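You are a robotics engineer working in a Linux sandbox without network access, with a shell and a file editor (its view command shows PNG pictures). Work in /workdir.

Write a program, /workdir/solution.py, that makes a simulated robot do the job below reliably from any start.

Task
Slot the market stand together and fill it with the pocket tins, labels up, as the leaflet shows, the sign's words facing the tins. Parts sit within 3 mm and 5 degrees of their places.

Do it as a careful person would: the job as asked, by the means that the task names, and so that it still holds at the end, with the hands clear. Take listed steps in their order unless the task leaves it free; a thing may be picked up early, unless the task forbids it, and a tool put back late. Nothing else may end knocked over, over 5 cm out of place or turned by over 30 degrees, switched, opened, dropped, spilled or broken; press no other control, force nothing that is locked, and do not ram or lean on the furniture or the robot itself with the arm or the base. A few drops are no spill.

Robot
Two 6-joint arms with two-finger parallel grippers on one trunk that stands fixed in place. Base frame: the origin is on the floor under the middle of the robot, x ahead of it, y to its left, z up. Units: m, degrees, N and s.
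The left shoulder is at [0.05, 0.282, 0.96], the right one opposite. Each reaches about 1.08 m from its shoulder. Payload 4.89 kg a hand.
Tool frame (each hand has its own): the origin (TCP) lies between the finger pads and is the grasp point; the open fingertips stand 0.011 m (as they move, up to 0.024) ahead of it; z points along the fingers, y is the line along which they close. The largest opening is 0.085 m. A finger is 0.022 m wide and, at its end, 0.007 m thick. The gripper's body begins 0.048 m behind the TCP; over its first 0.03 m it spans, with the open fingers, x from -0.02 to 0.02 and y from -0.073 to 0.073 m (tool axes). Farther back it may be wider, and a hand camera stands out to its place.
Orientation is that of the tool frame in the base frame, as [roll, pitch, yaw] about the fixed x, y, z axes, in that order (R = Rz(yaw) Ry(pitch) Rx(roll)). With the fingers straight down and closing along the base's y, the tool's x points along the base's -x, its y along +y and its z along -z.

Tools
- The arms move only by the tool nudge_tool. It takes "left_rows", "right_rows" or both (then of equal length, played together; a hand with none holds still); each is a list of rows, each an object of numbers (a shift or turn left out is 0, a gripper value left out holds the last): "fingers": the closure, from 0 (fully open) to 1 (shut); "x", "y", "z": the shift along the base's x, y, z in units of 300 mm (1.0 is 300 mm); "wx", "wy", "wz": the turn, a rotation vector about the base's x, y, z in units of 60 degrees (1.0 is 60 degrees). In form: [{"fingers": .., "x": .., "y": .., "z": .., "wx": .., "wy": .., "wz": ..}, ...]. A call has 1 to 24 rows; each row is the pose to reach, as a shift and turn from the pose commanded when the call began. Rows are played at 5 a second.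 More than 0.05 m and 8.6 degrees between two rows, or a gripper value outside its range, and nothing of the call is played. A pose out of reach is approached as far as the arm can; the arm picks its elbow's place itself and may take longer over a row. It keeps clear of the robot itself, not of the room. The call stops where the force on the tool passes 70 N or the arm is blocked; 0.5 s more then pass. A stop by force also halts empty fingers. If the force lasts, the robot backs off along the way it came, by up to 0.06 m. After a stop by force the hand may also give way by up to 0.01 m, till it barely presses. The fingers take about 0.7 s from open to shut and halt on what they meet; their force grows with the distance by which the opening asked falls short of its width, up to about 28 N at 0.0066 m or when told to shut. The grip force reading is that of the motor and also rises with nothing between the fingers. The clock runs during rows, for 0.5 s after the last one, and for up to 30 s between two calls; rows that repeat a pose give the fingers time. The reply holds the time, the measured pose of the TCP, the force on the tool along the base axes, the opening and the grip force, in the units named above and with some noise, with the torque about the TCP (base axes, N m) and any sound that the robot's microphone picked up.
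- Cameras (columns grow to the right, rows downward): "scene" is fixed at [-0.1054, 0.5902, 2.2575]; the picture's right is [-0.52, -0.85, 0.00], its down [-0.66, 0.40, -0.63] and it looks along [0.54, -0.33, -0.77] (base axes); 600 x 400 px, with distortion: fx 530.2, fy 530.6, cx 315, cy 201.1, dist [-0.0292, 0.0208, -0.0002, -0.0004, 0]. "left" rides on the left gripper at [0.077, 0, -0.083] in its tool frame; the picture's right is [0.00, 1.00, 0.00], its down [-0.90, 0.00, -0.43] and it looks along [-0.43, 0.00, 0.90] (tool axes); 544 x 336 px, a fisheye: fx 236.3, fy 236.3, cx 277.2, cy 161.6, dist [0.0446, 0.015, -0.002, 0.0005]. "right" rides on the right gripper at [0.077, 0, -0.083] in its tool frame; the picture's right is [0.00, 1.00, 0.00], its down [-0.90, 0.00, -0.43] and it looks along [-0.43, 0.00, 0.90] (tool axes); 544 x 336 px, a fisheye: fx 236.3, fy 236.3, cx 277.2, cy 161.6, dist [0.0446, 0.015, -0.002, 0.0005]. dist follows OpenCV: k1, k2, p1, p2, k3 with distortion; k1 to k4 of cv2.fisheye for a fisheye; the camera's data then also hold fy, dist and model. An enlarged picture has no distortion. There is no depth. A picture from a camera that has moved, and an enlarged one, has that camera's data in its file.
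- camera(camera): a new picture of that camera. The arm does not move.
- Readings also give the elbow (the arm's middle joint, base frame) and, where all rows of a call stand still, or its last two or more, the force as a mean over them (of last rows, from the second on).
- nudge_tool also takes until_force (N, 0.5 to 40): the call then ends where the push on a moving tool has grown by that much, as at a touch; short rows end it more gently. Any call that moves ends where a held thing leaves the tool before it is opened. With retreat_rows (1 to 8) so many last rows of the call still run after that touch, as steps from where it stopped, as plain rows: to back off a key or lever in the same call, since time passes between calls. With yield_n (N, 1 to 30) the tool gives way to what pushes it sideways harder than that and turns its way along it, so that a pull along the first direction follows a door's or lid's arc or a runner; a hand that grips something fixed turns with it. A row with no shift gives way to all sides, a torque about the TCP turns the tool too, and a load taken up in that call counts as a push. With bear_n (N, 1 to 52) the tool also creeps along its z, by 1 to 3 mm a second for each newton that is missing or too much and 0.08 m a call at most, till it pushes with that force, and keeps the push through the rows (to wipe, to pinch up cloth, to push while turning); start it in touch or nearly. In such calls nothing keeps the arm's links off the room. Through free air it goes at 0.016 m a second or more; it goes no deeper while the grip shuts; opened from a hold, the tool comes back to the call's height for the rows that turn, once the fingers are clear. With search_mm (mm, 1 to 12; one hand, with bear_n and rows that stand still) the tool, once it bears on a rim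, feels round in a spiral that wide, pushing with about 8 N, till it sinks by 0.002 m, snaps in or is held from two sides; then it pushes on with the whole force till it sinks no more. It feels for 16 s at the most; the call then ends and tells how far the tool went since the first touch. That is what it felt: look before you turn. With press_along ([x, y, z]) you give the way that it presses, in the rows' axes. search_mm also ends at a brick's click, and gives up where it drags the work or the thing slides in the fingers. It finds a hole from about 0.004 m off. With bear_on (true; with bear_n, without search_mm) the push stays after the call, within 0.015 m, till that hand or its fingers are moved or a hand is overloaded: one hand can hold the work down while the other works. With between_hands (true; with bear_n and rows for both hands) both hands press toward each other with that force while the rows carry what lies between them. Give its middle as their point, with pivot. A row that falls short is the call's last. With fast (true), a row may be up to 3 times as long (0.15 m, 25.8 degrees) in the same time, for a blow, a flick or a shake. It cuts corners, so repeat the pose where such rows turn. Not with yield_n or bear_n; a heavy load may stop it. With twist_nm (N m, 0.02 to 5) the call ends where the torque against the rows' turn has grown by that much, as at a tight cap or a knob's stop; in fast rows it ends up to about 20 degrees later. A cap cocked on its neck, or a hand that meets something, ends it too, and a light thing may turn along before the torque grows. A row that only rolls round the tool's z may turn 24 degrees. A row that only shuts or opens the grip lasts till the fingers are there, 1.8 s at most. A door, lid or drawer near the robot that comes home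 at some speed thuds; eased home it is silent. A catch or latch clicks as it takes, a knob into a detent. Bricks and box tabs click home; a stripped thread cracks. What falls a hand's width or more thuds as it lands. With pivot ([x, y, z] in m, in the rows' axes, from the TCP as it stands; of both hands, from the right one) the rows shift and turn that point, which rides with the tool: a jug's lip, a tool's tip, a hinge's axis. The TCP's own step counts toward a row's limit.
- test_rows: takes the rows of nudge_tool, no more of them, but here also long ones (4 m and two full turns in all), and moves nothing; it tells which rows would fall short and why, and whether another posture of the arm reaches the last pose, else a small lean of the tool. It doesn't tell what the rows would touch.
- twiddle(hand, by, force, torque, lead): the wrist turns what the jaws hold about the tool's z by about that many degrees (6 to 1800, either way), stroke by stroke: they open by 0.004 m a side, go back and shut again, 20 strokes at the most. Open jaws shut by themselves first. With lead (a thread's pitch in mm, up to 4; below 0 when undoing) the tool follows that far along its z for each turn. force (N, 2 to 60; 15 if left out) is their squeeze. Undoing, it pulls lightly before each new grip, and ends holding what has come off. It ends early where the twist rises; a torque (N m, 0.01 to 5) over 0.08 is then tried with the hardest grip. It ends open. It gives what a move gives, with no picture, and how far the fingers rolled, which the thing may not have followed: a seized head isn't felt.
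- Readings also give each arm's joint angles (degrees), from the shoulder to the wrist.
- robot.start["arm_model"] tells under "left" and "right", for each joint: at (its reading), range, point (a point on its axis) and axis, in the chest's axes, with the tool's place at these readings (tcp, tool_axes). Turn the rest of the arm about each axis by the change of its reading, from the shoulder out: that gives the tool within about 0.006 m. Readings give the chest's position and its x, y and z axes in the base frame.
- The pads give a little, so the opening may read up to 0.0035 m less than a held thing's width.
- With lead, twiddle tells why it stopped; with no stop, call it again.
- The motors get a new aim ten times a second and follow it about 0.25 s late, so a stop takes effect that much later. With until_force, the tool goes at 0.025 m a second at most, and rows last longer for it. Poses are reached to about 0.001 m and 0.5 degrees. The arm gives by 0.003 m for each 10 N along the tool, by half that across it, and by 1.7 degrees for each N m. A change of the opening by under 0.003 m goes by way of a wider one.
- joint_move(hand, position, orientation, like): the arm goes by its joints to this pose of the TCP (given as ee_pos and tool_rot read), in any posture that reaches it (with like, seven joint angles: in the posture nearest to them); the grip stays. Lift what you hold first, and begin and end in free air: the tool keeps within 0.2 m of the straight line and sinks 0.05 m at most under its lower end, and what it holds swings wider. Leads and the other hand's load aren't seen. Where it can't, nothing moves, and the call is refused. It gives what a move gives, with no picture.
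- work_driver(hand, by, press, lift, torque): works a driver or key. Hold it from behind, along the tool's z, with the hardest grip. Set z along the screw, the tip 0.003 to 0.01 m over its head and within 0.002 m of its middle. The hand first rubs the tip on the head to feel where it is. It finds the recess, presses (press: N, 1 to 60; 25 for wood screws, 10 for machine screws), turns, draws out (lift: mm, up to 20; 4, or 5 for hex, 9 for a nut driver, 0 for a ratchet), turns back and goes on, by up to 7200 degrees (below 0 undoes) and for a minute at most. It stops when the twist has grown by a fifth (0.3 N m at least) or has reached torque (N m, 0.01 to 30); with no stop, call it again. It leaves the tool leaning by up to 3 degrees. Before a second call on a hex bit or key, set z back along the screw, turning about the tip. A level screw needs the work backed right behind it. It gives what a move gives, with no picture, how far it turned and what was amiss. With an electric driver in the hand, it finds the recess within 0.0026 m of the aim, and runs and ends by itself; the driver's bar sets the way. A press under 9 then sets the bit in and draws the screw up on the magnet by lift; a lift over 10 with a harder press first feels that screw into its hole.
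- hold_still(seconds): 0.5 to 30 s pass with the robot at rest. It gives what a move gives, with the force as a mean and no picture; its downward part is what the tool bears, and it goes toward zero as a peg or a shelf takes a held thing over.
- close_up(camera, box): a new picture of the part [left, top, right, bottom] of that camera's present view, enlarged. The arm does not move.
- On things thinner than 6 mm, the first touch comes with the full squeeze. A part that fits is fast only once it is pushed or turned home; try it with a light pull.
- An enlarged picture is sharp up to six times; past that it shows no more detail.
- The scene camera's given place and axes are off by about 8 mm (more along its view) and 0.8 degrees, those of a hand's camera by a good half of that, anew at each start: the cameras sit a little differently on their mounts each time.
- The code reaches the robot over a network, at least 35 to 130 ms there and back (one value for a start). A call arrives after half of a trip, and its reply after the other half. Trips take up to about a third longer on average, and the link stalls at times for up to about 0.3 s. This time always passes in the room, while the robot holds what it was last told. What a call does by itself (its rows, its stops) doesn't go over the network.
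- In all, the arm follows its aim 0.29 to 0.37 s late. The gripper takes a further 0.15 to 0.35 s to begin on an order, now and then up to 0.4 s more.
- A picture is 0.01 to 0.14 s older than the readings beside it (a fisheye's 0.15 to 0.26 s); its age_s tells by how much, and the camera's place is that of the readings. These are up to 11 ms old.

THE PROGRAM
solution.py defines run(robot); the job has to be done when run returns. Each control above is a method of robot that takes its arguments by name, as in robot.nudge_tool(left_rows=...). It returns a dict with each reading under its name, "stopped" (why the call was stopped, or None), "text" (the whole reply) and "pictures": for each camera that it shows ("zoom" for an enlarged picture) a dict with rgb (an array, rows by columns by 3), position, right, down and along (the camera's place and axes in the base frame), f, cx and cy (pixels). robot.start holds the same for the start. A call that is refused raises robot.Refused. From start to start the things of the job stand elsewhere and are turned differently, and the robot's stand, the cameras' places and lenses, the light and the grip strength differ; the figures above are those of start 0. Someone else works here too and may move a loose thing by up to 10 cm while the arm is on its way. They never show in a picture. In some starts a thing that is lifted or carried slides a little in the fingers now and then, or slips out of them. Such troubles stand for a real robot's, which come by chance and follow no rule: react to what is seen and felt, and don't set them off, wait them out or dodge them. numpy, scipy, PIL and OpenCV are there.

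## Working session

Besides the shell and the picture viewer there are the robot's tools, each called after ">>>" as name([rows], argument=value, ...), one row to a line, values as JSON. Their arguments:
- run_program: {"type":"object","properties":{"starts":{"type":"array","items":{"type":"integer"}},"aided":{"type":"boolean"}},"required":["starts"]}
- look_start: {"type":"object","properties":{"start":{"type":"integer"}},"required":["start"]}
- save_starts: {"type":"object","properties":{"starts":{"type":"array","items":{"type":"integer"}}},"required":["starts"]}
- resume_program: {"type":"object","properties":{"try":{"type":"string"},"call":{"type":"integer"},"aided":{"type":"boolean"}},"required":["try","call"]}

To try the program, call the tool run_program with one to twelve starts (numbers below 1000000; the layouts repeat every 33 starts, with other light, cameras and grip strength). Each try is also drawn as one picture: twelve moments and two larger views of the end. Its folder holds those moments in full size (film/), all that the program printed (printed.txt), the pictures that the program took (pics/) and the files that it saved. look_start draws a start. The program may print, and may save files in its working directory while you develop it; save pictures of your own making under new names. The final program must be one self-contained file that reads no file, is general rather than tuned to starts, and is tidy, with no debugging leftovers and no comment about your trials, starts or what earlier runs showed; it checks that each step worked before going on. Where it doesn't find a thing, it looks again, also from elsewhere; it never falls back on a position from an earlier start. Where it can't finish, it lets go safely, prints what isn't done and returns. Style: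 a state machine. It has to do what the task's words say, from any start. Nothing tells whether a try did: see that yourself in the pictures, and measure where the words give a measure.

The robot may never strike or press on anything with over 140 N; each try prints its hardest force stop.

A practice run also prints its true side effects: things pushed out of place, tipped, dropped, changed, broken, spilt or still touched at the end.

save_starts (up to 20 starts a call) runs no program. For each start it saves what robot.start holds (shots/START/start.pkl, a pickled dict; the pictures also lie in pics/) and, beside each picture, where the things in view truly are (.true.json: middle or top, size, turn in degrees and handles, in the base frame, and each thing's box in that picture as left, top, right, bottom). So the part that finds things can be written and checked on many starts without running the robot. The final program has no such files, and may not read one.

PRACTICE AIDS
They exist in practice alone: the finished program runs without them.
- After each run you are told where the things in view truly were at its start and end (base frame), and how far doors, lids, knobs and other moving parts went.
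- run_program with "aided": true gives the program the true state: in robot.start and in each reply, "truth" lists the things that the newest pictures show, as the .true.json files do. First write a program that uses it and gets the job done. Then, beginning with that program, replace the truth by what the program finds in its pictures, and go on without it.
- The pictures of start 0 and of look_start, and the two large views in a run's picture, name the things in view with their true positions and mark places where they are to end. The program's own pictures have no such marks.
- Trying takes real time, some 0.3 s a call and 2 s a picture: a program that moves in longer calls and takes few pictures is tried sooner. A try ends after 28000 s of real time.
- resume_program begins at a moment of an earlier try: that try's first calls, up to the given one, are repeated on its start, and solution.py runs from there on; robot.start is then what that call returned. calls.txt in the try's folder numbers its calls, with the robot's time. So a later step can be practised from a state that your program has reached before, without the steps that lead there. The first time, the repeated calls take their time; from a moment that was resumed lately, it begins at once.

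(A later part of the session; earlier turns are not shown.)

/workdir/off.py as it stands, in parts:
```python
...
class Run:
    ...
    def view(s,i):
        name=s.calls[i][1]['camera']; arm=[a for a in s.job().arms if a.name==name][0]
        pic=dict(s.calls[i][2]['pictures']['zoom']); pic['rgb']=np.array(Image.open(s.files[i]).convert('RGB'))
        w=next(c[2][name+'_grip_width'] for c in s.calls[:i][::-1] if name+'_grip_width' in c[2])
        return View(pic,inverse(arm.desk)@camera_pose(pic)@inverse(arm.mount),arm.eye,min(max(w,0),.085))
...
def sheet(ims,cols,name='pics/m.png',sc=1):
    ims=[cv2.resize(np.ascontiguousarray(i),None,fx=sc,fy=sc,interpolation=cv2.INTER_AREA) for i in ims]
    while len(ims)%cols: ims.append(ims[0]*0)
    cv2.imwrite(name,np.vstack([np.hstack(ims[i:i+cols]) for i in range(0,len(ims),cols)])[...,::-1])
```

```bash
cd /workdir; cat mk.sh hook.py resume.py rs.py off.py sm.py lg.sh ed.py; ls runs
```

```text
#!/bin/bash
# mk.sh [dev file ...] : build solution.py from src, with development hooks appended; mk.sh final : without them
cd /workdir; cat src/[a-z]_*.py > core.py; cat core.py hook.py > dev.py
if [ "$1" == final ]; then grep -v '#dev$' core.py > solution.py; else cat dev.py "$@" > solution.py; fi
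python3 -m py_compile solution.py


# ======== development hooks
import pickle, time, sys, os, base64, zlib
np.set_printoptions(precision=1, suppress=True, linewidth=220)
LOG = []; VERBOSE = 0; CALLS = []; SNAPS = []
def ps(T): return '%s %s' % ((T[:3, 3] * 1e3).round(1), Rotation.from_matrix(T[:3, :3]).as_euler('xyz', degrees=True).round(1))
def log(*a, level=1):
    t = next((c[2]['time_s'] for c in CALLS[::-1] if 'time_s' in c[2]), 0)
    line = '%d %.0fs ' % (len(CALLS) - 1, t) + ' '.join(str(x) for x in a)
    LOG.append((level, line))
    if level <= VERBOSE: print(line)
def slim(r):
    r = dict(r)
    if 'pictures' in r: r['pictures'] = {k: {a: b for a, b in p.items() if a != 'rgb'} for k, p in r['pictures'].items()}
    return r
class Recorder:
    def __init__(s, robot): s.r = robot; s.start = robot.start; s.Refused = robot.Refused; CALLS.append(('start', {}, slim(robot.start)))
    def __getattr__(s, name):
        def call(**k):
            r = getattr(s.r, name)(**k); CALLS.append((name, k, slim(r)))
            if r.get('stopped'): log('stopped:', r['stopped'], level=2)
            if 'sound' in r.get('text', ''): log('SOUND', [l for l in r['text'].split('\n') if 'sound' in l], level=1)
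            return r
        return call
def snapshot(job):
    r = job.robot; job.robot = None
    for a in job.arms: a.robot = None
    class P(pickle.Pickler):
        def persistent_id(s, o):
            if isinstance(o, Shape): return ('shape', o.name)
            if isinstance(o, State): return ('state', o.name)
            if isinstance(o, type) and o.__name__ in globals() and globals()[o.__name__] is o and o.__module__ == Job.__module__: return ('class', o.__name__)
        def reducer_override(s, o):
            if isinstance(o, View): return (int, ())
            return NotImplemented
    import io; f = io.BytesIO(); P(f, 2).dump(job)
    job.robot = r
    for a in job.arms: a.robot = r
    return f.getvalue()
def restore(data, robot):
    class U(pickle.Unpickler):
        def persistent_load(s, i):
            if i[0] == 'shape': return next(v for v in globals().values() if isinstance(v, Shape) and v.name == i[1])
            return State[i[1]] if i[0] == 'state' else globals()[i[1]]
    import io; job = U(io.BytesIO(data)).load(); job.robot = robot
    for a in job.arms: a.robot = robot
    return job
RESUME = None
def experiment(job): pass
def run(robot):
    robot = Recorder(robot); t0 = time.process_time()
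    try:
        job = restore(zlib.decompress(base64.b64decode(RESUME)), robot) if RESUME else Job(robot)
        globals()['JOB'] = job
        while job.state is not State.DONE:
            try: SNAPS.append((len(CALLS) - 1, job.state.name, snapshot(job)))
            except Exception as e: log('no snapshot', repr(e), level=0)
            log('==', job.state.name, level=1)
            job.step()
        SNAPS.append((len(CALLS) - 1, job.state.name, snapshot(job)))
        experiment(job)
    finally:
        log('cpu %.0f s' % (time.process_time() - t0), level=0)
        if getattr(robot.r, 'offline', 0) is not True:
            pickle.dump(dict(calls=CALLS, snaps=SNAPS, resume=RESUME), open('record.pkl', 'wb'))
            open('log.txt', 'w').write('\n'.join('%d|%s' % l for l in LOG) + '\n')
RESUME=b'eJy1mwlcVNfVwGFwxX03cQnuuCEDyGKiD2PMJBKNjkYxOsEZGJxBYLiPQUEhEREQFxRwA9wVFFERUAQExp7bJU2TNmmTpmnTNkmXNFvbpE2XpMt37n33zTxgUPL9vg9+P2bmvXPuOed/z93OPHbrYvv6+PjEJ5vT04lPrB++X+GwEN8ColszO5f45ZA+gVxCdlgcTtJ3VWwf/GCWU9JJPxPpH2hTdJbKKWRAARnIdPxzyKBAm5BMNadYyWD+Ntma6CRDYvuzxqzmBHvqVjI0hwwL5FfSnY60NGsCGa6oOa2ZTjIidhW27bSnWOPSFwVE6IMi/VkbcVZrXJoDr2wKDgoLC144LyA4KDRMr58XoA/SBweHmRQpp8ORHCc7nCg3Xx8RFRTF5JgQey9kEh1yvJUJBAeFzAuYz+8HB0WIuylWc2qARiRCaWIhlwxWpbgpmWQIoeAQJhSsV4RChNBW2Z4Wt8Oe4LQtYncjF4ZqrgsTeF25mOSwpzoDzKlbk60syvmRQcykPiIojDeNIeiDgyLnBUSFshuRPDQUChe2rMkWxw7hTHgw9zk0ir3qg0LDkY5s32rrAlGvRB8aGhWlUNSHqnIajPpIbl1hJTAqQp05BgfxPnGb6sTRDTDMjVG00Z2jB2eIKtUVZFiU9oaGpHK1O8pQBWWoBmW4ijKKX2JCbkpalorHoVGhoQrLhQrwAG4kPcCcnOzYEWAOcGbIqQFmiyPDGeC0WQMYwFnpATsDHImMYbhig7M0+cfbrOnOAOwIu9PuSOV4OOHg4GCeilHhqow5k0ewSd9ZgL2a5ikO8kvq/U4XlVDxoomMjO3now4qMsoQveYvoewndpAYoSIxyGgTGRNokN7Vz/wo883/GKS33jw2fk653iB9Xrm4/8sxL1hjh6gaaoqQsSYyLtBwLzH7Vfx5zSC1lLOfCkO0uGKN9Vd1eE+R8SbyUKDB9X0h51IVpN8n8h9r7DBVwZNE5GETmYBaHxlujN75/lMGifIIQg2u+k/yJzev+dQaO9RtRk0qMtFEJqHS0Z3vo9oug7RXvFGvaEx5coxMNki3fxpZsHHFl11uK548YvARP7Ej1NvalCMBJjIFiUxRhAz39EpcbjVD9KZGxfnoDVvElfVZCoR7U5S4NNR4OpKpJjINQ6kLeuoPlyd9aJDe6ZPr8LG9a5C+/PHnNV9/mGKNHczmWM0wJ9NNZAbrzcfOfOqq32RwvXXvk8++Wobd+jm/sEFB1nnEk5kmMisQO2+34pikdtM9d3cOcispPAJNZLamP6X3RJTSO8oVa+xwt4amQ+eYyNxATT++o+aDu0OHeQy5e3SeiczX9Kina9096jGm6dIg7NI234upQQ1d7yvOLPD06Uj3/U6dGmwieuzUABWH/hkl3zWdWq10s6ZTBURVS8tO6dUQEwnFcG5aVmIv/gshzP0JNY+Kxl59239x2sW3rbFBIg16P+GQMBNZiF2YoOaf6EuluztPPiTcRCICPUFID4d/8MnEZfMN0h+b17B+UPLQMxuRSBOJwh5fhF33525K4o3VRB7FqNyXVUHVDN5/THPfY10IWq2xA/AlzR6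PUaLNxTlkSQbfIljM6VYixadmpKRlBcXFO2RrUEpGstNulmVzln+cbI13pKY75Yx4pz+JVsT8UxOUu2RpjE8+eTwe1RKs8en+1lT2xp8si/VlLZMn+CSZbHbaU/VkeQF50kgMheQpI3k6MMY3xi+frBANJjiz0lAvJlaH8omR5JmifYVkpZGsCozx4209Rp5dtWrViv/iD/8T4+Mkqy1FtmWxM/EurYBrtHVzCs2HGxJUzVs2kdbSC7RCgubJkE9r10AzvSGRNTb0wWgka51knYXvxjJwsyST53qKPj3enGyW/cl62yq0xLpNmiAPhoOhtFIiG1hrsUaysYA8bySbOExMfSvZbFPkWWbmPA0FfvT2GFouERNTeMFI4grIFiMxK5s5e+o2YhEKbLqBPclOf3oHyqFFIvFMI8FIrAUk0Ui2cg2bOTWB2IQGSz+4CufpAbgYRjtosUTsTCfJSLYVkGQjSeE94EhMTLc6SarWTuEEqE42zKK54CIOppNmJKSAyEaSLraZqenEmUMyApXMUdN7uy3axrt9hw37MtNIskRf7rStYv0xDYUn0SJaJcElepaekUKeC54DNaPoEcnuoDexO4rW0QaJ7GI2s40kx0leVDqDj2Lyktr+btZ+rpHsEe3nKe2zNYC2QQ2tp6UrLdHgUhKc3pTmK90ePgcj2stazzeSAicptPB4Ehw7Usk+tfEi1vh+IzkgGj+oND6DteSaQttpUwY9R69JGksSbYTitc7pcIL1/iFmoNhIDjvJEcV9c7IDt+IlqoVSZqHMSI4KC8cUC1OZBU1D6kjVWkX/j7PmTxjJSScpt/ARkEhwA5BSxGc9PkziM0mlIZqsVfYd/EoWOYWTVKjnSmIWOe3R4hjs6U5yRnXyLHPynJGcZ072yScXFCcXsgTZC2foIbhKD9NjUK0ZSVCsobIFXFpE5CLz+5KRVDlJtYIlBWeEZHKZn04S7ek2a5aVXFGAbWV7pxqD9J3zr9zLG+nIiB0o8i4u3b7TSq6qXtYyL68ZyXXmpS6f3LApE4U9ktSxieKmkdTjRGHrPkU08CmCrU8BOoXzal/llTQyT28ZyW0nabLww5fZnkLuqDabmc0WI2nlZGL6FJC7CptqlNSJlANXJr08iB420mMjoW3g5tGhM6Eazj9Ga4ZARzCUz6GnJI/EY75qptJL+h20yj+LliDOExtG0AuwD9rpMam/2gS0+XT6YbagAmcF8UvrJZ/7/qAV0sZCbDeSDidxqZ2Rkeok99Qgv8WCBCOh7iC/rQTZhLL9aD1UD4fSORLL/CK4OIyW4oDG7NRhl3cMQ5eP00rs/930FNyGvdn0CDRK9OgOuAV3qAt/6yS6D4rp7f6o1oHjpx0uQfmurRbasMRnHp8VQiVaB3W0eUHgo3OldcPjcCIvVFp9BIdymVGxKPnYpiZn7kQjrgcH/R0W9HeN5HtO8rLSryzjvq+G/AoL+QdG8qo75NeUkO+ynK+lt2nFNHrG4ATXYGik5/rQM8qIpKXrN8BRqIMSHvNNuoe6xqBEFdRLL2TAfiii5TxkuEldk9bRphgbuCwrx8H1AXA+A1wOHEklD0HByERwjaLHoWmCA0qTEdfSYRMQp2j1oQETaAWfeAy0GargMl7sgIbexP1DFvePjOR1J3lDzHjW9G3kx2rgP2GBv2kkb7kD/6kS+FkUnQ25UDCL3uIR5AyhtXATbsC+be4kg8vYEa1wZystple1EuAK1Oqq8gGDB9Lq7bTA3EOaosdR65bCzekp9EovMvltFtzPjOQdJ/m5Rdk/mZPtFtnstCaQX+CypkwIFj15l00IvzSSX6k7h2zy627TwnsWm7JF8SXvs5Y/MJLfFJDfGsnvMiw2H9uAAvJ7VoH5MIf8gVVgbIM169NHtqE55OPO1ZZPNNWWT2Of1FRb9Hp90EJv5Ra9KLeEiXKL/n7llmDv5ZZg5S4vIwSF9VBtCQnnx+2QSC7aQ7FFOduGqjWC/4taS3j3WktUt1pLhLdaS0SIUmtZqJQH9FFeai2REaG8ZVaoYq+RYZFhXkotHCF6EhIVFCGKLRFeii1KJUWplCz0Wm7RVFKUklRkqLeCi1p2EMWrHqotwZHeqi0hEUHh3sstIZGsoBYeoRSF0EJoFHurDw3lZINDWXAhYaxy1bncgpkWHB6qBBeqj+CpFrJQFftmBZeFSsElJLjHgoumlHL/mou7sKLWUzpf0FRZPtNWWf6IB8L3+JTQrcryJxP5MzuXzykP7hjymUF6652XLE03cvBcXqHLmPHkIG9Vls9N5AtNlUWdbnqusvzFRP6KRj59VZRl3OWWv92vyvKlifwNT2avX2THz0sG1xvKWdyt7rXK8ncT+QcqqcUV6YxydNScyb1VWf55/yrLVw+qsnxtIv8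KdNdLvFZZWkQlykuVRYXQpcrybxP5D4ZSH9bn4xUHxxikd9Ry05evbLhcALO8VFn+a5J9cHZG1p988dvi/eRXBqml8fXsvbd/iVdmjvtWe9VIb4UW2ReVTLKOq95LTBcFocWiMnQvcbvwsEu5Rfbjen24nus9EaunmiaueC+6yH25cj9F2V1EcZfFPj68OfBLOOy19CL357oDuK4bstS1tua9ACMP9GXCexbN/l5W9W2vNRjZn4lEP6oE0kMZRh7EnRjMnYh+7CHRwatf7ToslqlVyC3nxJWNnyoy0ZE9FGPkIbztoUpn/tznjTvjYj8wuF67Epu1+J2XDNIXbHD6V1tjF6h6vZ+T5GG87eGK35Z7ik/37Gpnda/MyCO4xkjFm64Vlh7rM/IorjaaqZnkMYp21/qLphAjj+3Sn91rNfK4ziLdZLuUa+TxKJ8jP4R/M2yS2NHJD+NH3NTJE/DVKE9kTfKjpjyJ3eB7u0CfLsURzcm8Ak8U2vKIPJmpLS+QH+HtBeBfpzwF/1psz2kqGvPCZHoCWkPw7CpPFRrTuMZ0/Fsgz+DvZ7I72kKIiZ6mebsyx9JySZ4l1AK56GyuNoe/n8vuqOUQNmX3gxaopvsmwglokeR5QnE+Fw7iigv4+2B2x6ZR3EKr6JGptJK20GJJ1gvFEC4cyhXD+PuF7I62MEJoGS2JgP2BNFeSw4VeBJeN5HpR/P0idseZIz/KsHeqkMjsnKf20WLRR0u4kuTpo2h3H7GCCeTz09NGPH6cloLh7qxhg+A2LcYeKhvfZ/3Q+Xjck5cKXx7nTS3j3fME6x7P5lRerjH9pDBt4PJPeUw/7TY9GRXVqsnDXiopiyR5hbAaw1t5hltdya2qRRV5lcbos8Loai6+xmPU6DY63adLjUXjAVzOooWzF0Epy661wvQ63tZz3PR6d8C83CJv0NiOFbY3cvnnPbY3dbKtteEJtHP9Rd4sbJt4Wy9w23F8LHSrwshb+CzbuRAjm/nFzrUY2cIvdi3HyPGaIBJEEFZuOFEE0Sdf3uoO4n9dnZFtIio7bzyJR7XNTZRXauRk/Kwt1sgp7IK7XiOn8mXnBx8mH1h2LDfDphZpZIdwPI23TYTjunxZZjfqe6rDyOnCJyfXy+A+beek1VqMvEM0nclFslQmeIaVd7qp3GZUWpBKIxTACTxF14JrxpMEOmgbrduIqVUi40xyDUogl56VoC1zEuyZg7NDrTRo0ky49Bw9jWd+OE3LxsA5mqtUL3bHjXxqCzTvAFfGLnCtxSnzOE5DsG/JymFBrBlwTVwGhfTQYFr7IrjsQ9bPkBXD+iXQOpXWBGLrPvf9wcEm7xIEsnl4OZzAi5yAWqiRXxIEdnORXC2BPW4CrGT0rJkeokfocXp6nAStcB2zooUWKEk9Dq5Md0AhS3yMdDdOxXiYv7OWFW1aaZuFloqiTVi0uw1wjaA1idAwfOMiCXanwkVfaOtrxKxqoFXKZXCN79RsM+bkFXpAsSkNX0BPT+8Hub0q3ch5AsReHmU+B1HAQajlG7lQgNjHRYq0IPa7QbSzZIYGKApMoKXPolN3Q6BqNZzHgFkl5yqUJyzaAje5v014qZDeiaN3oUFa4g9nUqFFqePcoSWGbNJXBpeTnoQ8aArfnM3G1mVoh2NwGvISwTXEDheG0Dy4Abux4Zpwepc29RMtV9JqC1xOYkYlK1yCepx48KWxNyQOCBIHeZiHOIliTkKt58iHBYkjXKRES6LUTeI0a+9anCET5zYe1EnM4Ks0b0X6Ro8bvrOysIea6Bl6VYJyt4CkVVRlYffGyOSRcGh5z3WdyWaEVE/PbutNZUcuE5Ee5WEc45Ee55H+wva7DIsVA/bhM+UT1vRt8gm+Ap/Ev2tm58rlvmxXVMFXYHZOTEvGvaNNrmRNKlPWOpsdF4lTXOu00DrDtc5yLSaTbjOnWeVz+DmJ/6nk0ueZNDeM67pVvqCZoi8K8pe4y1Va8tVu8nu1Ud4fw/+roHxZAL7Cva3hgK/yOZ8hi3ckOzJkuRYvrOI00pLNeHC4xj5nKCJOxjBdvu7LdsE3WLQ2nyQFaZ1AepMjrWf3ktwgObx0e4JVbuDCjUw4SQvylgB5m7vWpAV5xw2ykcVxCyen3VPglJiW0+hu43aosIBr8YJ+UDYhDfKkXUGQD+20DI6+JG2IBFaMLdtpkcZB4yAclXcUzdwI3BGehAsLn5fw0j4nFObMZDN6awwteZp2EBzmLjgzcw3UQR6txDFCDy0OxtF8hqvHwC16PoGWjUrvRWI3C+4tPLhWzv0u457EYScJxG6WbYJlO2fZ0ZllkoLQ1Q3hPYHwW9wKaBHSTksjTlJ34TK9LMbzFFqwbCrsmbQOQzy5g+6lxaH01pMYfF7EIpy5Lg54Hm/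UwkH/XYtGrWOzwqnBOC3Uc91YeonenPYwHE0GVyq04lJxKxmPGCdQ4xrS2TRuvEGC/bQDCnbEsBp3n+ANOKc2cN0V4AqkF+iFgbC/N/PgtwXE7/Dwvsshfu8+EF8WEL/PIb7SJSHZlwFOe6r8Ay77ajeYrwmYP+TWfqSF+bobJvtqxIBL3Dlahzya2aR6AwrWw+GR9Nh6cCWvw/wq2/ko4CmrMQkan58SD7fAZdSI9POlNbi3L6DXmXJ5zLoAemA+1Ev0yjjk1E6r52EWaxrCXnELgWslKhdBRyatRm2zcQKuRG3zobg3NN8QNH/M4/sJp/mmmyY/xCSbt1tTccjKbzFqXfH+VOB9m+P9WZccVbC+0w3rzwXWX3Cz72qx/tKN9Q4aX/LSQ5n0BNuvSbhhuGamzXARjozAhcgfh2MjHEqFU9L4LfT2RCgahNuWBfSIWwaOT6ftUIYJztIsNQ63PrU4beSlgyttoB1ag7CryliGeprCOx4xiR6Fi2MHsw0zM98SBaeXD/TvXZb+SnD9NQ/wPc71fTfXJK8oPxAof8NR/tYryt91Q/l7gfJDbukPWpQfdRru0OjYNBu3cO0YzJO0LYo2EtizQcLTf01O1IvZeJx2xaYspzVzUaIAXFqRlolRcHsK3c3my8rszex7v8vgkuw0PwCPp5dm4oHD5WlHK4O/1+AgHMWdxB1glulB2EPv7nwcruAM0guQHwuQn/DwPuUgP/MkKPt6ON6cjAmakWyW/+gN658E1j9zrJ97xfpFN6x/EVj/yu1+qcX6NzfWeoY1byoyOBKrbKbu0nK4tNme7YNArsfSihmYO5VQJEGVFeoyB2Ju4T4wijaoQuPppTDkXcW1H4GqCf5xiU5p2Xx6Mw2OoW5B53bApcqw3WS/ObR4Cdecal6+DXK34EatF0j/LpD+g4f2T470Kw9SdtCLd6QkytYs+WtvQP8lgP6bA/2PV6D/7QaUfUPOgPrqmFWdTgPUT6cCvYG2n1m9bsbzPEunQQeuMAeW94/FaFt9/ZZk43gul0ZC+4IhUP043ccOYEfcIgto3VZ6LhsTsU5av2za+sd2QTvu2cNxVi5KxGn0CLZyVW0FXKoIuHbh2a8vzjIFrAcrca++nzaE0Wo40BuafXQKzb48rn46RrO/zj3SvabkAJ1CcKCOEfTXeSM4SNeV4GBBcAi3NFRLcJibYB1LyWI8v1RMS+UQF81+duNm2B+OwZf2pWfm0FvsK3dpoymDtswbhVPmnBBVAFeXgzNn4WLC5rtl9PDkGNo+CefXANq69CU4NpET1DQCLo8QuBJH+8ZswGMj241hWweDadHs3iEcLhCO4IGN5AhHeRB6TcLRAuEYjnCsV4TjuiEcLxA+xC09rEU4wY2Qfe0/cH4cHM1QdoiH8OX4CnqKlk5nJ7rt4Jo5GQ+3hbjAwIkQPPLvxTd3Ec1FrSDceDRhIE57jOUiqKL7x9ITqxFmP1yejkHu49k0v1Nr4NJIofodG+7PTq/l+pYNcGAxzYvGs1ovcE4UOCfxICdznI88AGeAwDmF45zqFee0bjinC5wzuKWZWpyz3DhbWUZeeNieCaW0A4OZ9QJuku6y/fscCS6OgWrooDWToEx6nDY9PX7pYFZ8OJuhkamlR2aMGsB1cUU+a6MXZstspqPnVy+m9bAHDrCZQNsU3vMISitx11qMmVjBWdLKyE1whFbgmb+wNzQDBc3ZPMY5nObcB4zveYLmfE4zSOftELQ1VV6gY8LB3bDqBdYQbjJUizVMp910QukcOL4BmjmbGNoEpZiDh8dAqWTEbfb4JFptkCKH41GlFbeMVVCCAxaqAxLoudEo6cKlah8O4t1wgevD/qAMenAUbZNZZYzWQbsT2kfQfCnW3+wzGo6uYIOaVsQuxN39dVmiNaN2UlbYYWNkrk63DS7DebZCPRjpQoE0nMcXwZFG6nrewkcJnIs4zke9Judj3SguFhSXcCuSlmK0m2Izo1iIC0IF0mmk5xmHWuqyjYXT0zOlYFzZS/T+uFzfliDfSmtTcDN5mi3KG33sigitfJY2RbEHg1CzHs+btfQC1GSzZyij06DEOGAnjnlNO8hWKyVZViJrnCVxi1QnZdA7frj8nN8Mh3vDcang+DiPcBnn+ITu/pvM5YLlk5yloUtqKsUPa3Ki/BTPzae7UV0hqMZwm89oqa50U21gVIvjJ+CsmKechw45oDwStznn2SGoHBfd/HFwtG8g232vgCPx0Zi7h8C1mu6N0NMSJoX4Nj8zI0fRbqAdc1Zb4UqCBFfiNsJB7IML9JBEi82IeNrwUIkWbIJDo6ZBWQKraTb5PEOVil0Ynm/vQqmPM703PFcJns/y2FZznmvuk5dGwXItZ7muS14qBJ/rRnC9ILiBW4nVEtz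YKS9xmwwFeH45wCHQa+mZw+nVHQzgxSdwKivFxaV9NlsppqygJ5yr2XRG9yx8Uaa1Oxi/SGjKZrnFtcdueA4Xj0PGuShTTKugBVo30hu0TJqIi9E1uIMb19JA6VG49AI9mxg/T0KRK7QQtwJK/ff50djiTVo/o1ccnxccN/EIN3OOpvtwfEFwjOMct3jlaO7G0SI4xnMrCVqO1s6Lz9Ek2hyAyccxssUhbw3UrWYgD9MzcAHaHHIMXr01eCtuOI9AK6vcwqlh82gNtKzmh+29cNCXPdmnpGMTHtR3Q8swuj8CXCugMYCWQBOyOinpcft4azv22fUVUsgzyTZaOmSRBMX2mAABEmrs9BrS3x3eK5KJguRWHqONk7R3J6l8NZxoz1S+Gk7SsbrcNkZEhZUsYKXwhlK1sBxuWPyUWDyUXprMnlhksNrWRs6ilbjFyZVWwQ16N5oMHg6uADidAjfgesgmpIZLS07WAiaCH8rg6rN07wyuHC9RF9JswRwulDbjknt+FFwfzergMdSlzwycM0OieXhyPDw1gokwkoW45Tmj7LoCnoai56AtonfH7TTBifDwZM4pnXFS43eK+DO4wHYRvw5//QrlHW4CxdjeXCgU34OwwnwWrZmpH8APsW4/FsEtum875spZuKqVkDQ39ms/XJW8NaM1JPXUipwpQsvinu/koe1ioRXI2fiSxAp8Sdv5GMlhn9l2QXx+kb1lU7T7OyNBYTdvK7czhT1uCgd9tM/Tw01w+dMTcDFtsT9/+tRzh+3zr3K3JzISHinPM+zu29J92tDYkrw0IucJBnu53/mcQYHCoJDFyCbRpFwe8z72NsHzuUjHnvxQvgowx+Pg2M8HxwE+OJQFbzWvbx/k4ofEVFTMp6LDXGqweAg90RnAa9dHdOrUpKnDlujULwfS0xxOuVTHvhLNvjZAP/OjLIPUMrZwrm7wCoNrX5mzLenFrwrlMp1YbhOsaU6bfJTLi7v8usWa7NghH+PeHmfx+yQpLp4QLp7kLpYrLvKvKDROKd9YVPBJk/myKolZiPFJYg3OTvIU93kpX65kIZ1RdwA4xyCoU1whw2IWc00lb4Zf9eWTt+LOaeHOGe7OWUGMPS+jPL3DkZ3zhuy82zsPKVd3UheYbic+SQqVi+wGo+DFQx+Nh5eEh1Xcw2rhIXuwAwmzR3qUHc/lzj4qy84Vj4+uhvlD1/cZfzQGHTlvk28GfPtUoVzjcW7/2Y7tL99aJJy7ylexYs6VpeD9XawVLl7jLl7XuJhiT0hItgoXb3hzsU7jovCBuSj+261QvundxSTm4f29qhdeNXCvGjWDwelIEy7d8ubSbU3PXub/YufPXGoezny6Wig3/a9duiNcauYutQiX2IN07ipggNOeGqCXWzs7ppwS7mpY3VCe7YrxZF+h3OZxLI3z+1p0Zzu7UeXONeXY14OPHcJHF/fxXo8+hsjf8uYjeHxUJ8BOPtKefPz2N/DxO8LH73Ifv9ejj6Hyy958/L6mg71xfKUnH3/wDXx8Vfj4Gvfxh8JH9iSXKE+Knv6RNw9ff0BPv9GThz9mN655PPz6Ph7+RHj4JvfwrR48DJF/6s3Dtx/Qzz/rycN3voGHPxce/oJ7+G4PHobKv/Tm4a8e0Mu/7snD976Bh+8LDz/gHv5GeMgfgBZfPIlu/q03F3/3gG7+fU8ufshuNHhcfOs+Lv5BuPgRd/HjnlwMkT/x5uKnD+jnz3py8Y/fwMU/CRf/zF38vCcXQ+UvvLn4lwd09F97cvHLb+Di34SLf+cu/kNxMWlBZ3+Uktg/Nf40LWf/CjiK+dOhuFYof+Xx55yyzD1g/VAOSOkZ8nZrljVB/hov78uwKP+wwy+my/9ior7Kf/3JKfK/8aPtQ37AUlZxvkViTzUoTbG9Dds5/Qcvx8fFWTLsyfg5Ls6fPYPoL/8XL882yj5+ot7HnsCWff08W3Gdn7IV9/NjW9o+fpoDWV+/TjW+svScUXgUP8keIsPTVGPCNMinzRukaFo5ejhtx0PTWQlKZ9DW+KHj4JRET0Hh0KlwkpaY2b+PQcX6eLpfKdLRvXCOXn2BVu/CQ0hQ5ESn2SQZwqlrAG1greAGftAuWjQCarNR8zScYt9VQYmwfIIe3EYr4C7dD7d68axDPz9ly96fxzeA/f+TPNBPfUg0Pc2eKvv7sc4R/1lsTpUHKZ95DcppdlrlwXghabCKcO3ypevkIX4sP4bi3zUZlqD/ARfyE3Y='
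# rs.py run STATE [nth] : write resume.py for the nth entry into that state, and print the call number
import sys,pickle,glob,zlib,base64
d=sorted(glob.glob('/workdir/runs/%s*'%sys.argv[1]))[-1]; R=pickle.load(open(d+'/record.pkl','rb'))
S=[s for s in R['snaps'] if s[1]==sys.argv[2]]; s=S[int(sys.argv[3]) if len(sys.argv)>3 else 0]
open('/workdir/resume.py','w').write('RESUME=%r\n'%base64.b64encode(zlib.compress(s[2])))
print(d,'calls of entries',[x[0] for x in S],'->',s[0], 'resumed run' if R['resume'] else '')
from dev import *
import dev,glob,re
from PIL import Image
class Run:
    def __init__(s,name):
        s.dir=sorted(glob.glob('/workdir/runs/%s*'%name))[-1]; d=pickle.load(open(s.dir+'/record.pkl','rb')); s.calls,s.snaps=d['calls'],d['snaps']
        files=sorted(glob.glob(s.dir+'/pics/*_zoom.png')); zs=[i for i,c in enumerate(s.calls) if c[0]=='close_up']
        s.files=dict(zip(zs,files[-len(zs):] if zs else []))
    def job(s,call=1e9): return restore([x for x in s.snaps if x[0]<=call][-1][2],None)
    def view(s,i):
        name=s.calls[i][1]['camera']; arm=[a for a in s.job().arms if a.name==name][0]
        pic=dict(s.calls[i][2]['pictures']['zoom']); pic['rgb']=np.array(Image.open(s.files[i]).convert('RGB'))
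        w=next(c[2][name+'_grip_width'] for c in s.calls[:i][::-1] if name+'_grip_width' in c[2])
        return View(pic,inverse(arm.desk)@camera_pose(pic)@inverse(arm.mount),arm.eye,min(max(w,0),.085))
def overlay(view,items,solids=(),sc=1):
    im=cv2.resize(view.rgb,None,fx=sc,fy=sc,interpolation=cv2.INTER_CUBIC) if sc!=1 else view.rgb.copy()
    for shape,pose in items:
        index,found,_,st,scale=view.match(shape,pose,0.8*MM,solids); px=view.project(carry(pose,shape.points[index]))[0]
        ok=(st>0)&(np.linalg.norm(px-found,axis=1)<np.maximum(1.2,.6*MM*scale))
        for p,o in zip(px,ok): cv2.circle(im,tuple((((p+.5)*sc-.5)*16).astype(int)),18,(0,80,255) if o else (255,0,0),-1,cv2.LINE_AA,4)
    return im[::-1,::-1]
def crop(view,im,point,half,sc=1):
    c=view.project(np.array([point]))[0][0]; c=((view.size-1-c)+.5)*sc
    return cv2.getRectSubPix(np.ascontiguousarray(im),(2*half,2*half),tuple(map(float,c)))
def sheet(ims,cols,name='pics/m.png',sc=1):
    ims=[cv2.resize(np.ascontiguousarray(i),None,fx=sc,fy=sc,interpolation=cv2.INTER_AREA) for i in ims]
    while len(ims)%cols: ims.append(ims[0]*0)
    cv2.imwrite(name,np.vstack([np.hstack(ims[i:i+cols]) for i in range(0,len(ims),cols)])[...,::-1])
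# sm.py RUNPREFIX : one-line summaries and anything unusual in the logs
import sys,glob,re
for d in sorted(glob.glob('/workdir/runs/%s*'%sys.argv[1])):
    try: L=[l[2:] for l in open(d+'/log.txt').read().split('\n') if l[:1] in '01' and l]
    except Exception as e: print(d,'no log'); continue
    st=[l.split('== ')[1] for l in L if ' == ' in l]
    pecks=[]; 
    for l in L:
        if ' carry ' in l: pecks.append(0)
        if ' peck ' in l: pecks[-1]+=1
    print(d.split('/')[-1],'pecks',''.join(str(p) if p<10 else '(%d)'%p for p in pecks),{k:st.count(k) for k in('SEARCH','RECOVER','CHOOSE','ALIGN','REVIEW') if st.count(k)!={'CHOOSE':16,'ALIGN':15,'REVIEW':1}.get(k,0)},L[-1])
    for l in L:
        odd=any(k in l for k in('HALTED','SOUND','review','cost inf'))
        m=re.search(r'in hand \[([^\]]*)\] \[([^\]]*)\]',l)
        if m and (max(abs(float(x)) for x in m[1].split())>2.5 or max(abs(float(x)) for x in m[2].split())>2.5): odd=True
        m=re.search(r'(inspect|approach) .*\] \[[^\]]*\]\W+(?:np.float64\()?([0-9.]+)',l)
        if m and m[1]=='inspect' and float(m[2])<.6: odd=True
        if 'inspect None' in l or 'inspect False' in l or (' grasp ' in l and 'None' not in l): odd=True
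        if odd: print('    ',re.sub(r' +',' ',l.replace('np.float64','').replace('np.int64',''))[:170])
#!/bin/bash
# lg.sh run [grep pattern] : the level 0/1 log of a run
d=$(ls -d /workdir/runs/$1* | tail -1); grep -h '^[01]|' $d/log.txt | cut -c3- | grep -v ' == ' | grep -E "${2:-.}" | sed -e 's/  */ /g' -e 's/\[ /[/g' -e "s/np.float64//g" -e "s/np.int64//g"
def sub(path, old, new, count=1):
    path='/workdir/src/'+{'a':'a_geometry','b':'b_vision','c':'c_arm','d':'d_world','e':'e_plan','f':'f_job'}[path]+'.py'
    s=open(path).read(); assert old in s, (path, old[:60]); open(path,'w').write(s.replace(old,new,count))
def between(path, a, b, new):
    path='/workdir/src/'+{'a':'a_geometry','b':'b_vision','c':'c_arm','d':'d_world','e':'e_plan','f':'f_job'}[path]+'.py'
    s=open(path).read(); i=s.index(a); j=s.index(b,i); open(path,'w').write(s[:i]+new+s[j:])
002_start1
004_start3
005_start3
006_start0
007_start0
008_start0
008_start14
008_start5
008_start8
009_start0
010_start0
011_start0
012_start0
013_start0
013_start14
014_start0
014_start14
014_start5
014_start8
015_start0
015_start10
015_start14
015_start22
015_start28
015_start3
```

```bash
cd /workdir; ls runs/015_start14 runs/015_start14/film start0/pics shots | head -80; python3 sm.py 015
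```

```text
runs/015_start14:
calls.txt
film
film.png
log.txt
pics
printed.txt
record.pkl
solution.py

runs/015_start14/film:
00_0s.png
01_35s.png
02_80s.png
03_110s.png
04_141s.png
05_197s.png
06_247s.png
07_342s.png
08_433s.png
09_537s.png
10_736s.png
11_807s.png

shots:
0
1
10
11
12
13
14
15
16
17
18
19
2
20
21
22
23
24
25
26
27
28
29
3
30
31
32
33
34
35
36
37
38
39
4
5
6
7
8
9

start0/pics:
000_left.json
000_left.png
000_right.json
000_right.png
000_scene.json
000_scene.png
015_start0 pecks 1(14)111111121211121 {'SEARCH': 1, 'CHOOSE': 19, 'ALIGN': 19, 'REVIEW': 2} 392 760s cpu 83 s
     80 160s in hand [-3.5 -0. 2.3] [0. 3. 0.] [77.] 88
     103 203s in hand [-4.1 -0.1 2.8] [0.1 4. 0.1] [82.] 89
     204 398s calendula tin 3 cost inf False
     371 722s review calendula tin 3 [ 3.6 -0.9 0.8] [-0.3 -2. 30. ] [85. 85.] 82 False
015_start10 pecks 48110101110111111113 {'SEARCH': 1, 'RECOVER': 1, 'CHOOSE': 19, 'ALIGN': 18} 368 736s cpu 64 s
     93 187s in hand [ 2.8 0. -0.3] [ 0. -2.7 0. ] [86.] 118
     209 414s HALTED stopped in row 8 (left hand): the held thing left the tool; the commanded pose is now the measured one
     350 698s in hand [-1.6 0.1 2.6] [ 0. -0.6 -0.1] [100. 88.] 298
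015_start14 pecks 41111116121111(28)22 {'SEARCH': 2, 'CHOOSE': 19, 'ALIGN': 21} 429 807s cpu 58 s
     154 300s in hand [-2.6 0. -1. ] [ 0.1 -0.4 -0. ] [79.] 45
     428 804s review sign [ 1.6 -2.2 0.4] [ 0.2 -0.2 -0.2] [49. 46.] 185 True
015_start22 pecks 111111111111115 {'SEARCH': 2, 'CHOOSE': 18} 348 728s cpu 101 s
     33 80s inspect ('[ 5.7 98.8 -9.1] [ 0.2 0.1 -0.3]', (0.08), (27))
     166 346s calendula tin 2 cost inf False
     198 405s in hand [ 4.6 0.6 -0.7] [-0.1 -8.7 -0. ] [51.] 26
     214 437s in hand [13.3 0.3 -8. ] [ -0. -11.7 -0. ] [43.] 23
     244 494s in hand [ 16.7 0.4 -13.9] [-0.1 -8.3 -0. ] [58.] 32
     274 559s in hand [12.4 0. -6.9] [-0. -7.2 -0. ] [58.] 33
     304 621s in hand [ 9.9 0.9 -8.7] [-0.1 -6.1 -0. ] [60.] 30
015_start28 pecks 111111111111115 {'SEARCH': 1, 'CHOOSE': 17} 323 662s cpu 79 s
     154 326s calendula tin 3 cost inf False
015_start3 pecks 013110111(14) {'SEARCH': 9, 'CHOOSE': 17, 'ALIGN': 11, 'REVIEW': 0} 419 789s cpu 99 s
     41 95s in hand [ 1.8 1.3 -19.5] [-0.5 -0.1 -0.2] [90.] 129
     124 257s in hand [-0.3 0.5 -5.5] [ 0.1 -1.9 -0.5] [94.] 161
     160 333s in hand [-3.4 -0. 2.2] [-0.1 -4.1 0. ] [63.] 36
     207 418s in hand [-11.8 -0.3 -5.6] [ 0.1 24.6 0. ] [57.] 32
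     225 448s in hand [-5.3 -0.2 0.1] [ 0.1 22.5 0. ] [54.] 30
     247 482s calendula tin 3 cost inf False
     266 513s calendula tin 3 cost inf False
     290 561s calendula tin 3 cost inf False
     310 594s calendula tin 3 cost inf False
     330 627s calendula tin 3 cost inf False
     354 673s calendula tin 3 cost inf False
     374 706s calendula tin 3 cost inf False
     394 738s calendula tin 3 cost inf False
```

View /workdir/start0/pics/000_scene.png

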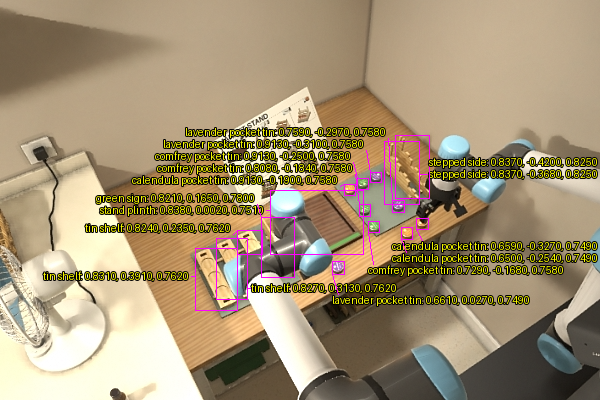

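View /workdir/runs/015_start14/film.png

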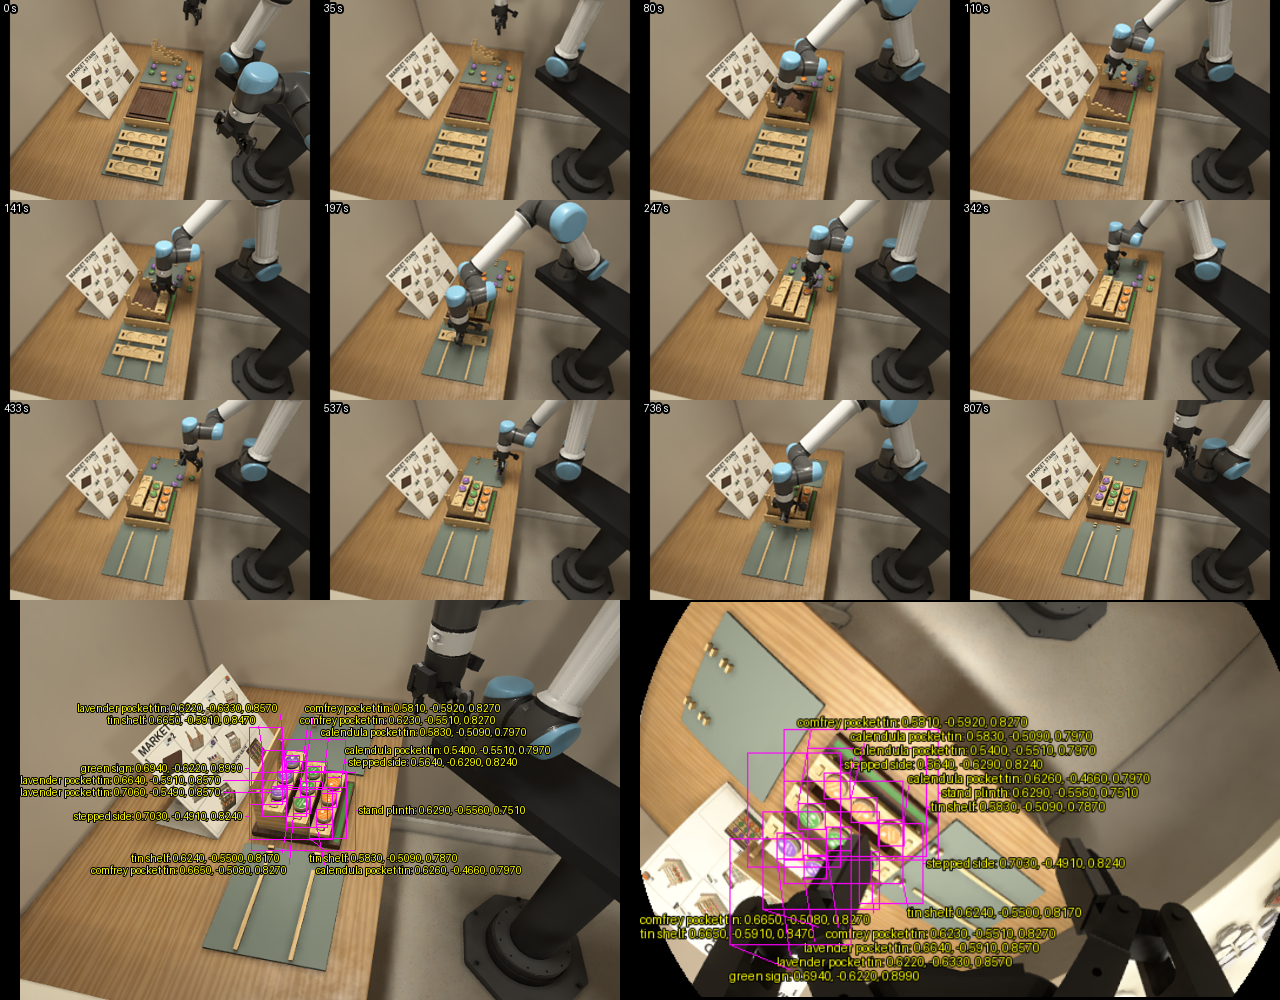

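```bash
cd /workdir; for r in 0 14 10 22 28; do ./lg.sh 015_start$r 'sign'; done; ./lg.sh 015_start14 . | sed -n '/sign cost/,$p' | cut -c1-170 | head -90
```

```text
27 63s found sign [-16.9 162.9 -12.1] [-0. 0. -2.4] 0.87 151
340 645s sign cost 11.7 ('left', '[-16.9 162.9 -12.1] [-0. 0. -2.4]', '[-60. 0. 46.] [-180. 45. -180.]')
343 657s sign face 1.0 184.0 156.0
350 673s carry sign 4.3 [0. 0. 0.] [0. 0. 0.]
17 43s found sign [-8.2 162.1 -12.4] [-0.1 0.1 1.4] 0.90 214
285 551s sign cost 4.3 ('right', '[-8.2 162.1 -12.4] [-0.1 0.1 1.4]', '[0. -0. 58.] [180. 0. 180.]')
287 555s sign face -1.0 117.0 95.0
293 567s carry sign 0.6 [0. 0. 0.] [0. 0. 0.]
397 746s sign cost 3.7 ('right', '[-9.4 163.4 -14.7] [-0.7 0. -179. ]', '[0. -0. 58.] [180. 0. -0.]')
399 750s sign face 1.0 120.0 97.0
403 756s found sign [-14.6 161.9 -13.7] [-0.1 0. 1. ] 0.91 227
403 756s sign cost 4.2 ('right', '[-14.6 161.9 -13.7] [-0.1 0. 1. ]', '[0. 0. 58.] [180. 0. 180.]')
405 761s sign face -1.0 120.0 98.0
411 773s carry sign 0.6 [0. 0. 0.] [0. 0. 0.]
428 804s review sign [1.6 -2.2 0.4] [0.2 -0.2 -0.2] [49. 46.] 185 True
22 54s found sign [-4.1 172.7 -13.4] [0.1 0.1 4. ] 0.86 166
335 656s sign cost 39.7 ('left', '[-4.1 172.7 -13.4] [0.1 0.1 4. ]', '[-100. 0. 58.] [180. 60. 180.]')
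338 670s sign face 1.0 127.0 101.0
345 687s carry sign 24.7 [-0. 2.4 0.2] [10. 0.1 0. ]
23 58s found sign [5.3 182.5 -12.9] [-0.1 0. 3.9] 0.80 155
309 631s sign cost 12.3 ('left', '[5.3 182.5 -12.9] [-0.1 0. 3.9]', '[-60. 0. 46.] [-180. 45. -180.]')
312 644s sign face 1.0 152.0 127.0
318 660s carry sign 4.5 [0. 0. 0.] [0. 0. 0.]
30 75s found sign [-15.1 159.7 -13. ] [-0. -0. -3.2] 0.85 164
286 572s sign cost 33.8 ('left', '[-15.1 159.7 -13. ] [-0. -0. -3.2]', '[-80. 0. 46.] [-180. 55. -180.]')
289 584s sign face 1.0 117.0 88.0
296 600s carry sign 23.1 [-0. 2.2 0.2] [9. 0.1 0. ]
285 551s sign cost 4.3 ('right', '[-8.2 162.1 -12.4] [-0.1 0.1 1.4]', '[0. -0. 58.] [180. 0. 180.]')
287 555s inspect ('[-9.3 162.6 -12.6] [0. 0.2 1.5]', (0.92), (255))
287 555s sign face -1.0 117.0 95.0
289 558s approach [-9.2 162.8 -12.8] [-0.1 -0. -178.7] [87. 100.] 247 [0. 0. 58.] [180. 0. -0.]
291 563s grasp None [-0.3 -0. -0.1] [-0.2 -0.1 0.6] [-0.9 -0.8 -0.9]
292 564s closed 5.8 42.2 [0.3 1.8 0.2]
293 567s lifted 5.8 [0.2 0.1 -0.5]
293 567s carry sign 0.6 [0. 0. 0.] [0. 0. 0.]
296 573s in hand [-1.3 -0.1 -0.8] [0. -0.1 -0.1] [91.] 32
296 573s support [-0.7 0.5 0. ] [-0.1 -0. -0. ] [62.] 21
296 573s support [0.2 -0.1 -0. ] [-0.1 0. 0. ] [91.] 67
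299 580s peck [0. 0.] [0.5 0.3 11. ] [-0. -0.1 -0.3] [0.6 -0.2 1.5]
302 585s peck [-0.2 -0.4] [0.2 -0.6 11. ] [-0. -0.2 -0.3] [1.8 -0.3 0.6]
305 590s peck [-0.6 0.4] [-0. 0.4 11.1] [-0. -0.5 -0.3] [1.1 -0.4 0.1]
308 595s peck [-1. -0.4] [-0.1 -0.4 11. ] [-0. -0.2 -0.2] [1.8 0.4 1.6]
311 599s peck [-0.6 1. ] [0. 0.5 11. ] [-0. -0.2 -0.2] [0.8 -0.5 1.5]
314 604s peck [-1.6 -0.4] [-0.9 -1. 11.1] [-0. -0.7 -0.1] [3.5 -0.3 1.2]
317 609s peck [-0.2 1.4] [0. 1.8 10.9] [-0. -0.2 -0.2] [2.1 0. 2. ]
319 611s in hand [-1.3 0. -0.6] [-0. -0. 0.] [91.] 32
319 611s support [-0.7 0.5 0. ] [-0.1 -0. -0. ] [69.] 22
319 611s support [0.1 -0. -0. ] [-0. 0. 0.] [88.] 66
322 616s peck [-1.8 0.4] [-2.5 0.3 30.4] [-0.1 0.1 0.3] [-0. 0.8 1. ]
325 624s peck [1.6 -0.8] [0.9 -0.8 10.3] [-0.1 0.1 -0.1] [-0.8 -0.1 1. ]
328 628s peck [2. 0.6] [1.4 0.8 10.3] [-0.1 0.1 0. ] [0.4 -0.1 0.3]
331 633s peck [0.2 -1.8] [0.3 -1.4 10.4] [-0.1 0.1 0. ] [0.5 -0.2 1.5]
334 638s peck [-1.4 1. ] [-0.9 0.5 10.4] [-0.1 -0.7 0.2] [2.9 0.2 0.2]
337 642s peck [2.2 -0.2] [1.3 0. 10.3] [-0.1 -0. -0.2] [-0.4 -0.1 1.2]
340 647s peck [-2. -0.8] [-1. -0.7 10.4] [0. -0.7 0.2] [3.9 -0.8 0.5]
342 649s in hand [-1.2 -0. -0.4] [0. -0.5 -0. ] [88.] 29
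342 649s support [-0.5 0.2 0. ] [-0. -0. -0.] [59.] 19
342 649s support [0. -0. -0.] [-0. 0. 0.] [93.] 70
345 655s peck [-1.4 1.6] [-1.5 1.7 29.9] [-0.6 0.4 -0.4] [0.6 0.6 1. ]
348 662s peck [2.2 -1. ] [1.6 -0.8 10.2] [-0.4 -0. 0.2] [-0.4 0.4 1.1]
351 667s peck [-0.4 -2.2] [-0.1 -2.1 10.3] [-0.3 0.1 0.2] [1.1 -0.6 1.4]
354 671s peck [1.6 1.6] [1.4 1.3 10.4] [-0.1 0.4 -0.1] [0.6 0.4 1.5]
357 676s peck [-2.2 -0.8] [-0.7 -1.5 10.6] [-0. -0.4 0.2] [4.1 0.7 0.9]
360 681s peck [-2.4 -0.6] [-0.8 -1.1 10.3] [-0.3 -0.4 0.2] [3. -0.3 0.5]
363 686s peck [-2.2 -0.2] [-0.6 -0.3 10.4] [-0.2 -0.4 0.2] [4.3 0.4 0.3]
365 688s in hand [-1.3 -0. -0.4] [0. -0.5 0. ] [88.] 29
365 688s support [-0.7 0.4 0. ] [-0.1 -0. -0. ] [66.] 21
365 688s support [-0.2 -0.4 0. ] [0. -0. 0.] [81.] 60
369 697s peck [2. -1.8] [1.7 -2. 10. ] [-0.4 0.2 0.1] [0.6 1.1 1.4]
372 702s peck [0.8 2.2] [0.8 2. 10. ] [-0.4 0.1 0.2] [0.6 0.3 2.4]
375 707s peck [2.6 0. ] [1.5 -0.3 10.2] [-0.2 -0.2 0.1] [0.3 0.1 1.9]
378 711s peck [-2. 1.] [-0.8 0. 9.9] [-0.2 -0.5 0.1] [3.4 -0.1 1.6]
381 716s peck [-2.6 -1. ] [-0.9 -1.4 10.5] [0. -0.4 0.1] [3.3 -0.6 -1.2]
384 721s peck [-2. 1.2] [-0.7 0.5 9.7] [-0.3 -0.4 0.1] [3.8 0.1 0.1]
387 726s peck [-2.6 -0.8] [-0.8 -0.5 9.6] [-0.3 -0.4 0.1] [3.2 0.1 0.4]
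388 728s carry rest 0.4 [0. 0. 0.] [0. 0. 0.]
391 734s in hand [-0.5 -0. -0.4] [0. 0.6 -0. ] [85.] 28
393 738s peck [0. 0.] [-0.3 0.2 10.7] [0.3 0.2 0.1] [0.8 -0.4 -0.1]
395 743s peck [0.2 -0.4] [-0.3 -0.5 -1.9] [0.3 -0.1 0.1] [-0.2 0.1 0.9]
397 746s sign cost 3.7 ('right', '[-9.4 163.4 -14.7] [-0.7 0. -179. ]', '[0. -0. 58.] [180. 0. -0.]')
399 750s inspect ('[-7.9 164.4 -18.5] [0.6 -1.4 -178.1]', (0.64), (124))
399 750s sign face 1.0 120.0 97.0
401 753s approach [-8.1 163.9 -17.7] [0.6 -2. -177.9] [64. 26.] 141 [0. -0. 46.] [180. 0. -0.]
403 756s found sign [-14.6 161.9 -13.7] [-0.1 0. 1. ] 0.91 227
403 756s sign cost 4.2 ('right', '[-14.6 161.9 -13.7] [-0.1 0. 1. ]', '[0. 0. 58.] [180. 0. 180.]')
405 761s inspect ('[-15.4 161.8 -12.8] [-0. 0.2 1.1]', (0.91), (253))
405 761s sign face -1.0 120.0 98.0
407 765s approach [-15.3 162.3 -13.7] [0.1 0. -179. ] [86. 95.] 239 [-0. 0. 58.] [180. 0. -0.]
409 769s grasp None [0.2 0.3 0.3] [-0.4 -0.2 -0.1] [-0.6 0.2 -0.6]
410 771s closed 5.8999999999999995 41.9 [-0.9 0.6 -0.1]
411 773s lifted 5.8999999999999995 [-0. 0.3 -0.7]
411 773s carry sign 0.6 [0. 0. 0.] [0. 0. 0.]
414 779s in hand [-1.4 -0.1 -0.7] [0. -0.2 -0.2] [91.] 32
414 779s support [-0.8 0.3 0. ] [-0.1 -0. -0. ] [59.] 20
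414 779s support [-0.3 0. -0. ] [0. 0. -0.] [96.] 67
417 788s peck [0. 0.] [0.1 0.2 3.7] [1. 0.1 0. ] [-0.2 0.1 -0.1]
419 792s peck [0. -0.4] [0.2 -0.4 1.7] [-0.4 0.1 0. ] [1.7 0.3 1. ]
424 799s verify [1.1 -0.9 -0.4] [0.1 -0.1 0.2] [100. 55.] 209
428 804s review sign [1.6 -2.2 0.4] [0.2 -0.2 -0.2] [49. 46.] 185 True
429 807s cpu 58 s
```

```bash
cd /workdir; cat > /tmp/a.py <<'E'
from off import *
ims=[]
for n,c in (('015_start14',287),('015_start0',343),('015_start0',371),('015_start14',428)):
    R=Run(n); c=max(i for i in R.files if i<=c); v=R.view(c); print(v.rgb.shape); ims.append(v.rgb[::-1,::-1])
sheet(ims,2,sc=0.8)
E
PYTHONPATH=. python3 /tmp/a.py
```

```text
Traceback (most recent call last):
  File "/tmp/a.py", line 1, in <module>
    from off import *
  File "/workdir/off.py", line 1, in <module>
    from dev import *
  File "/workdir/dev.py", line 14, in <module>
    import cv2
ModuleNotFoundError: No module named 'cv2'
```

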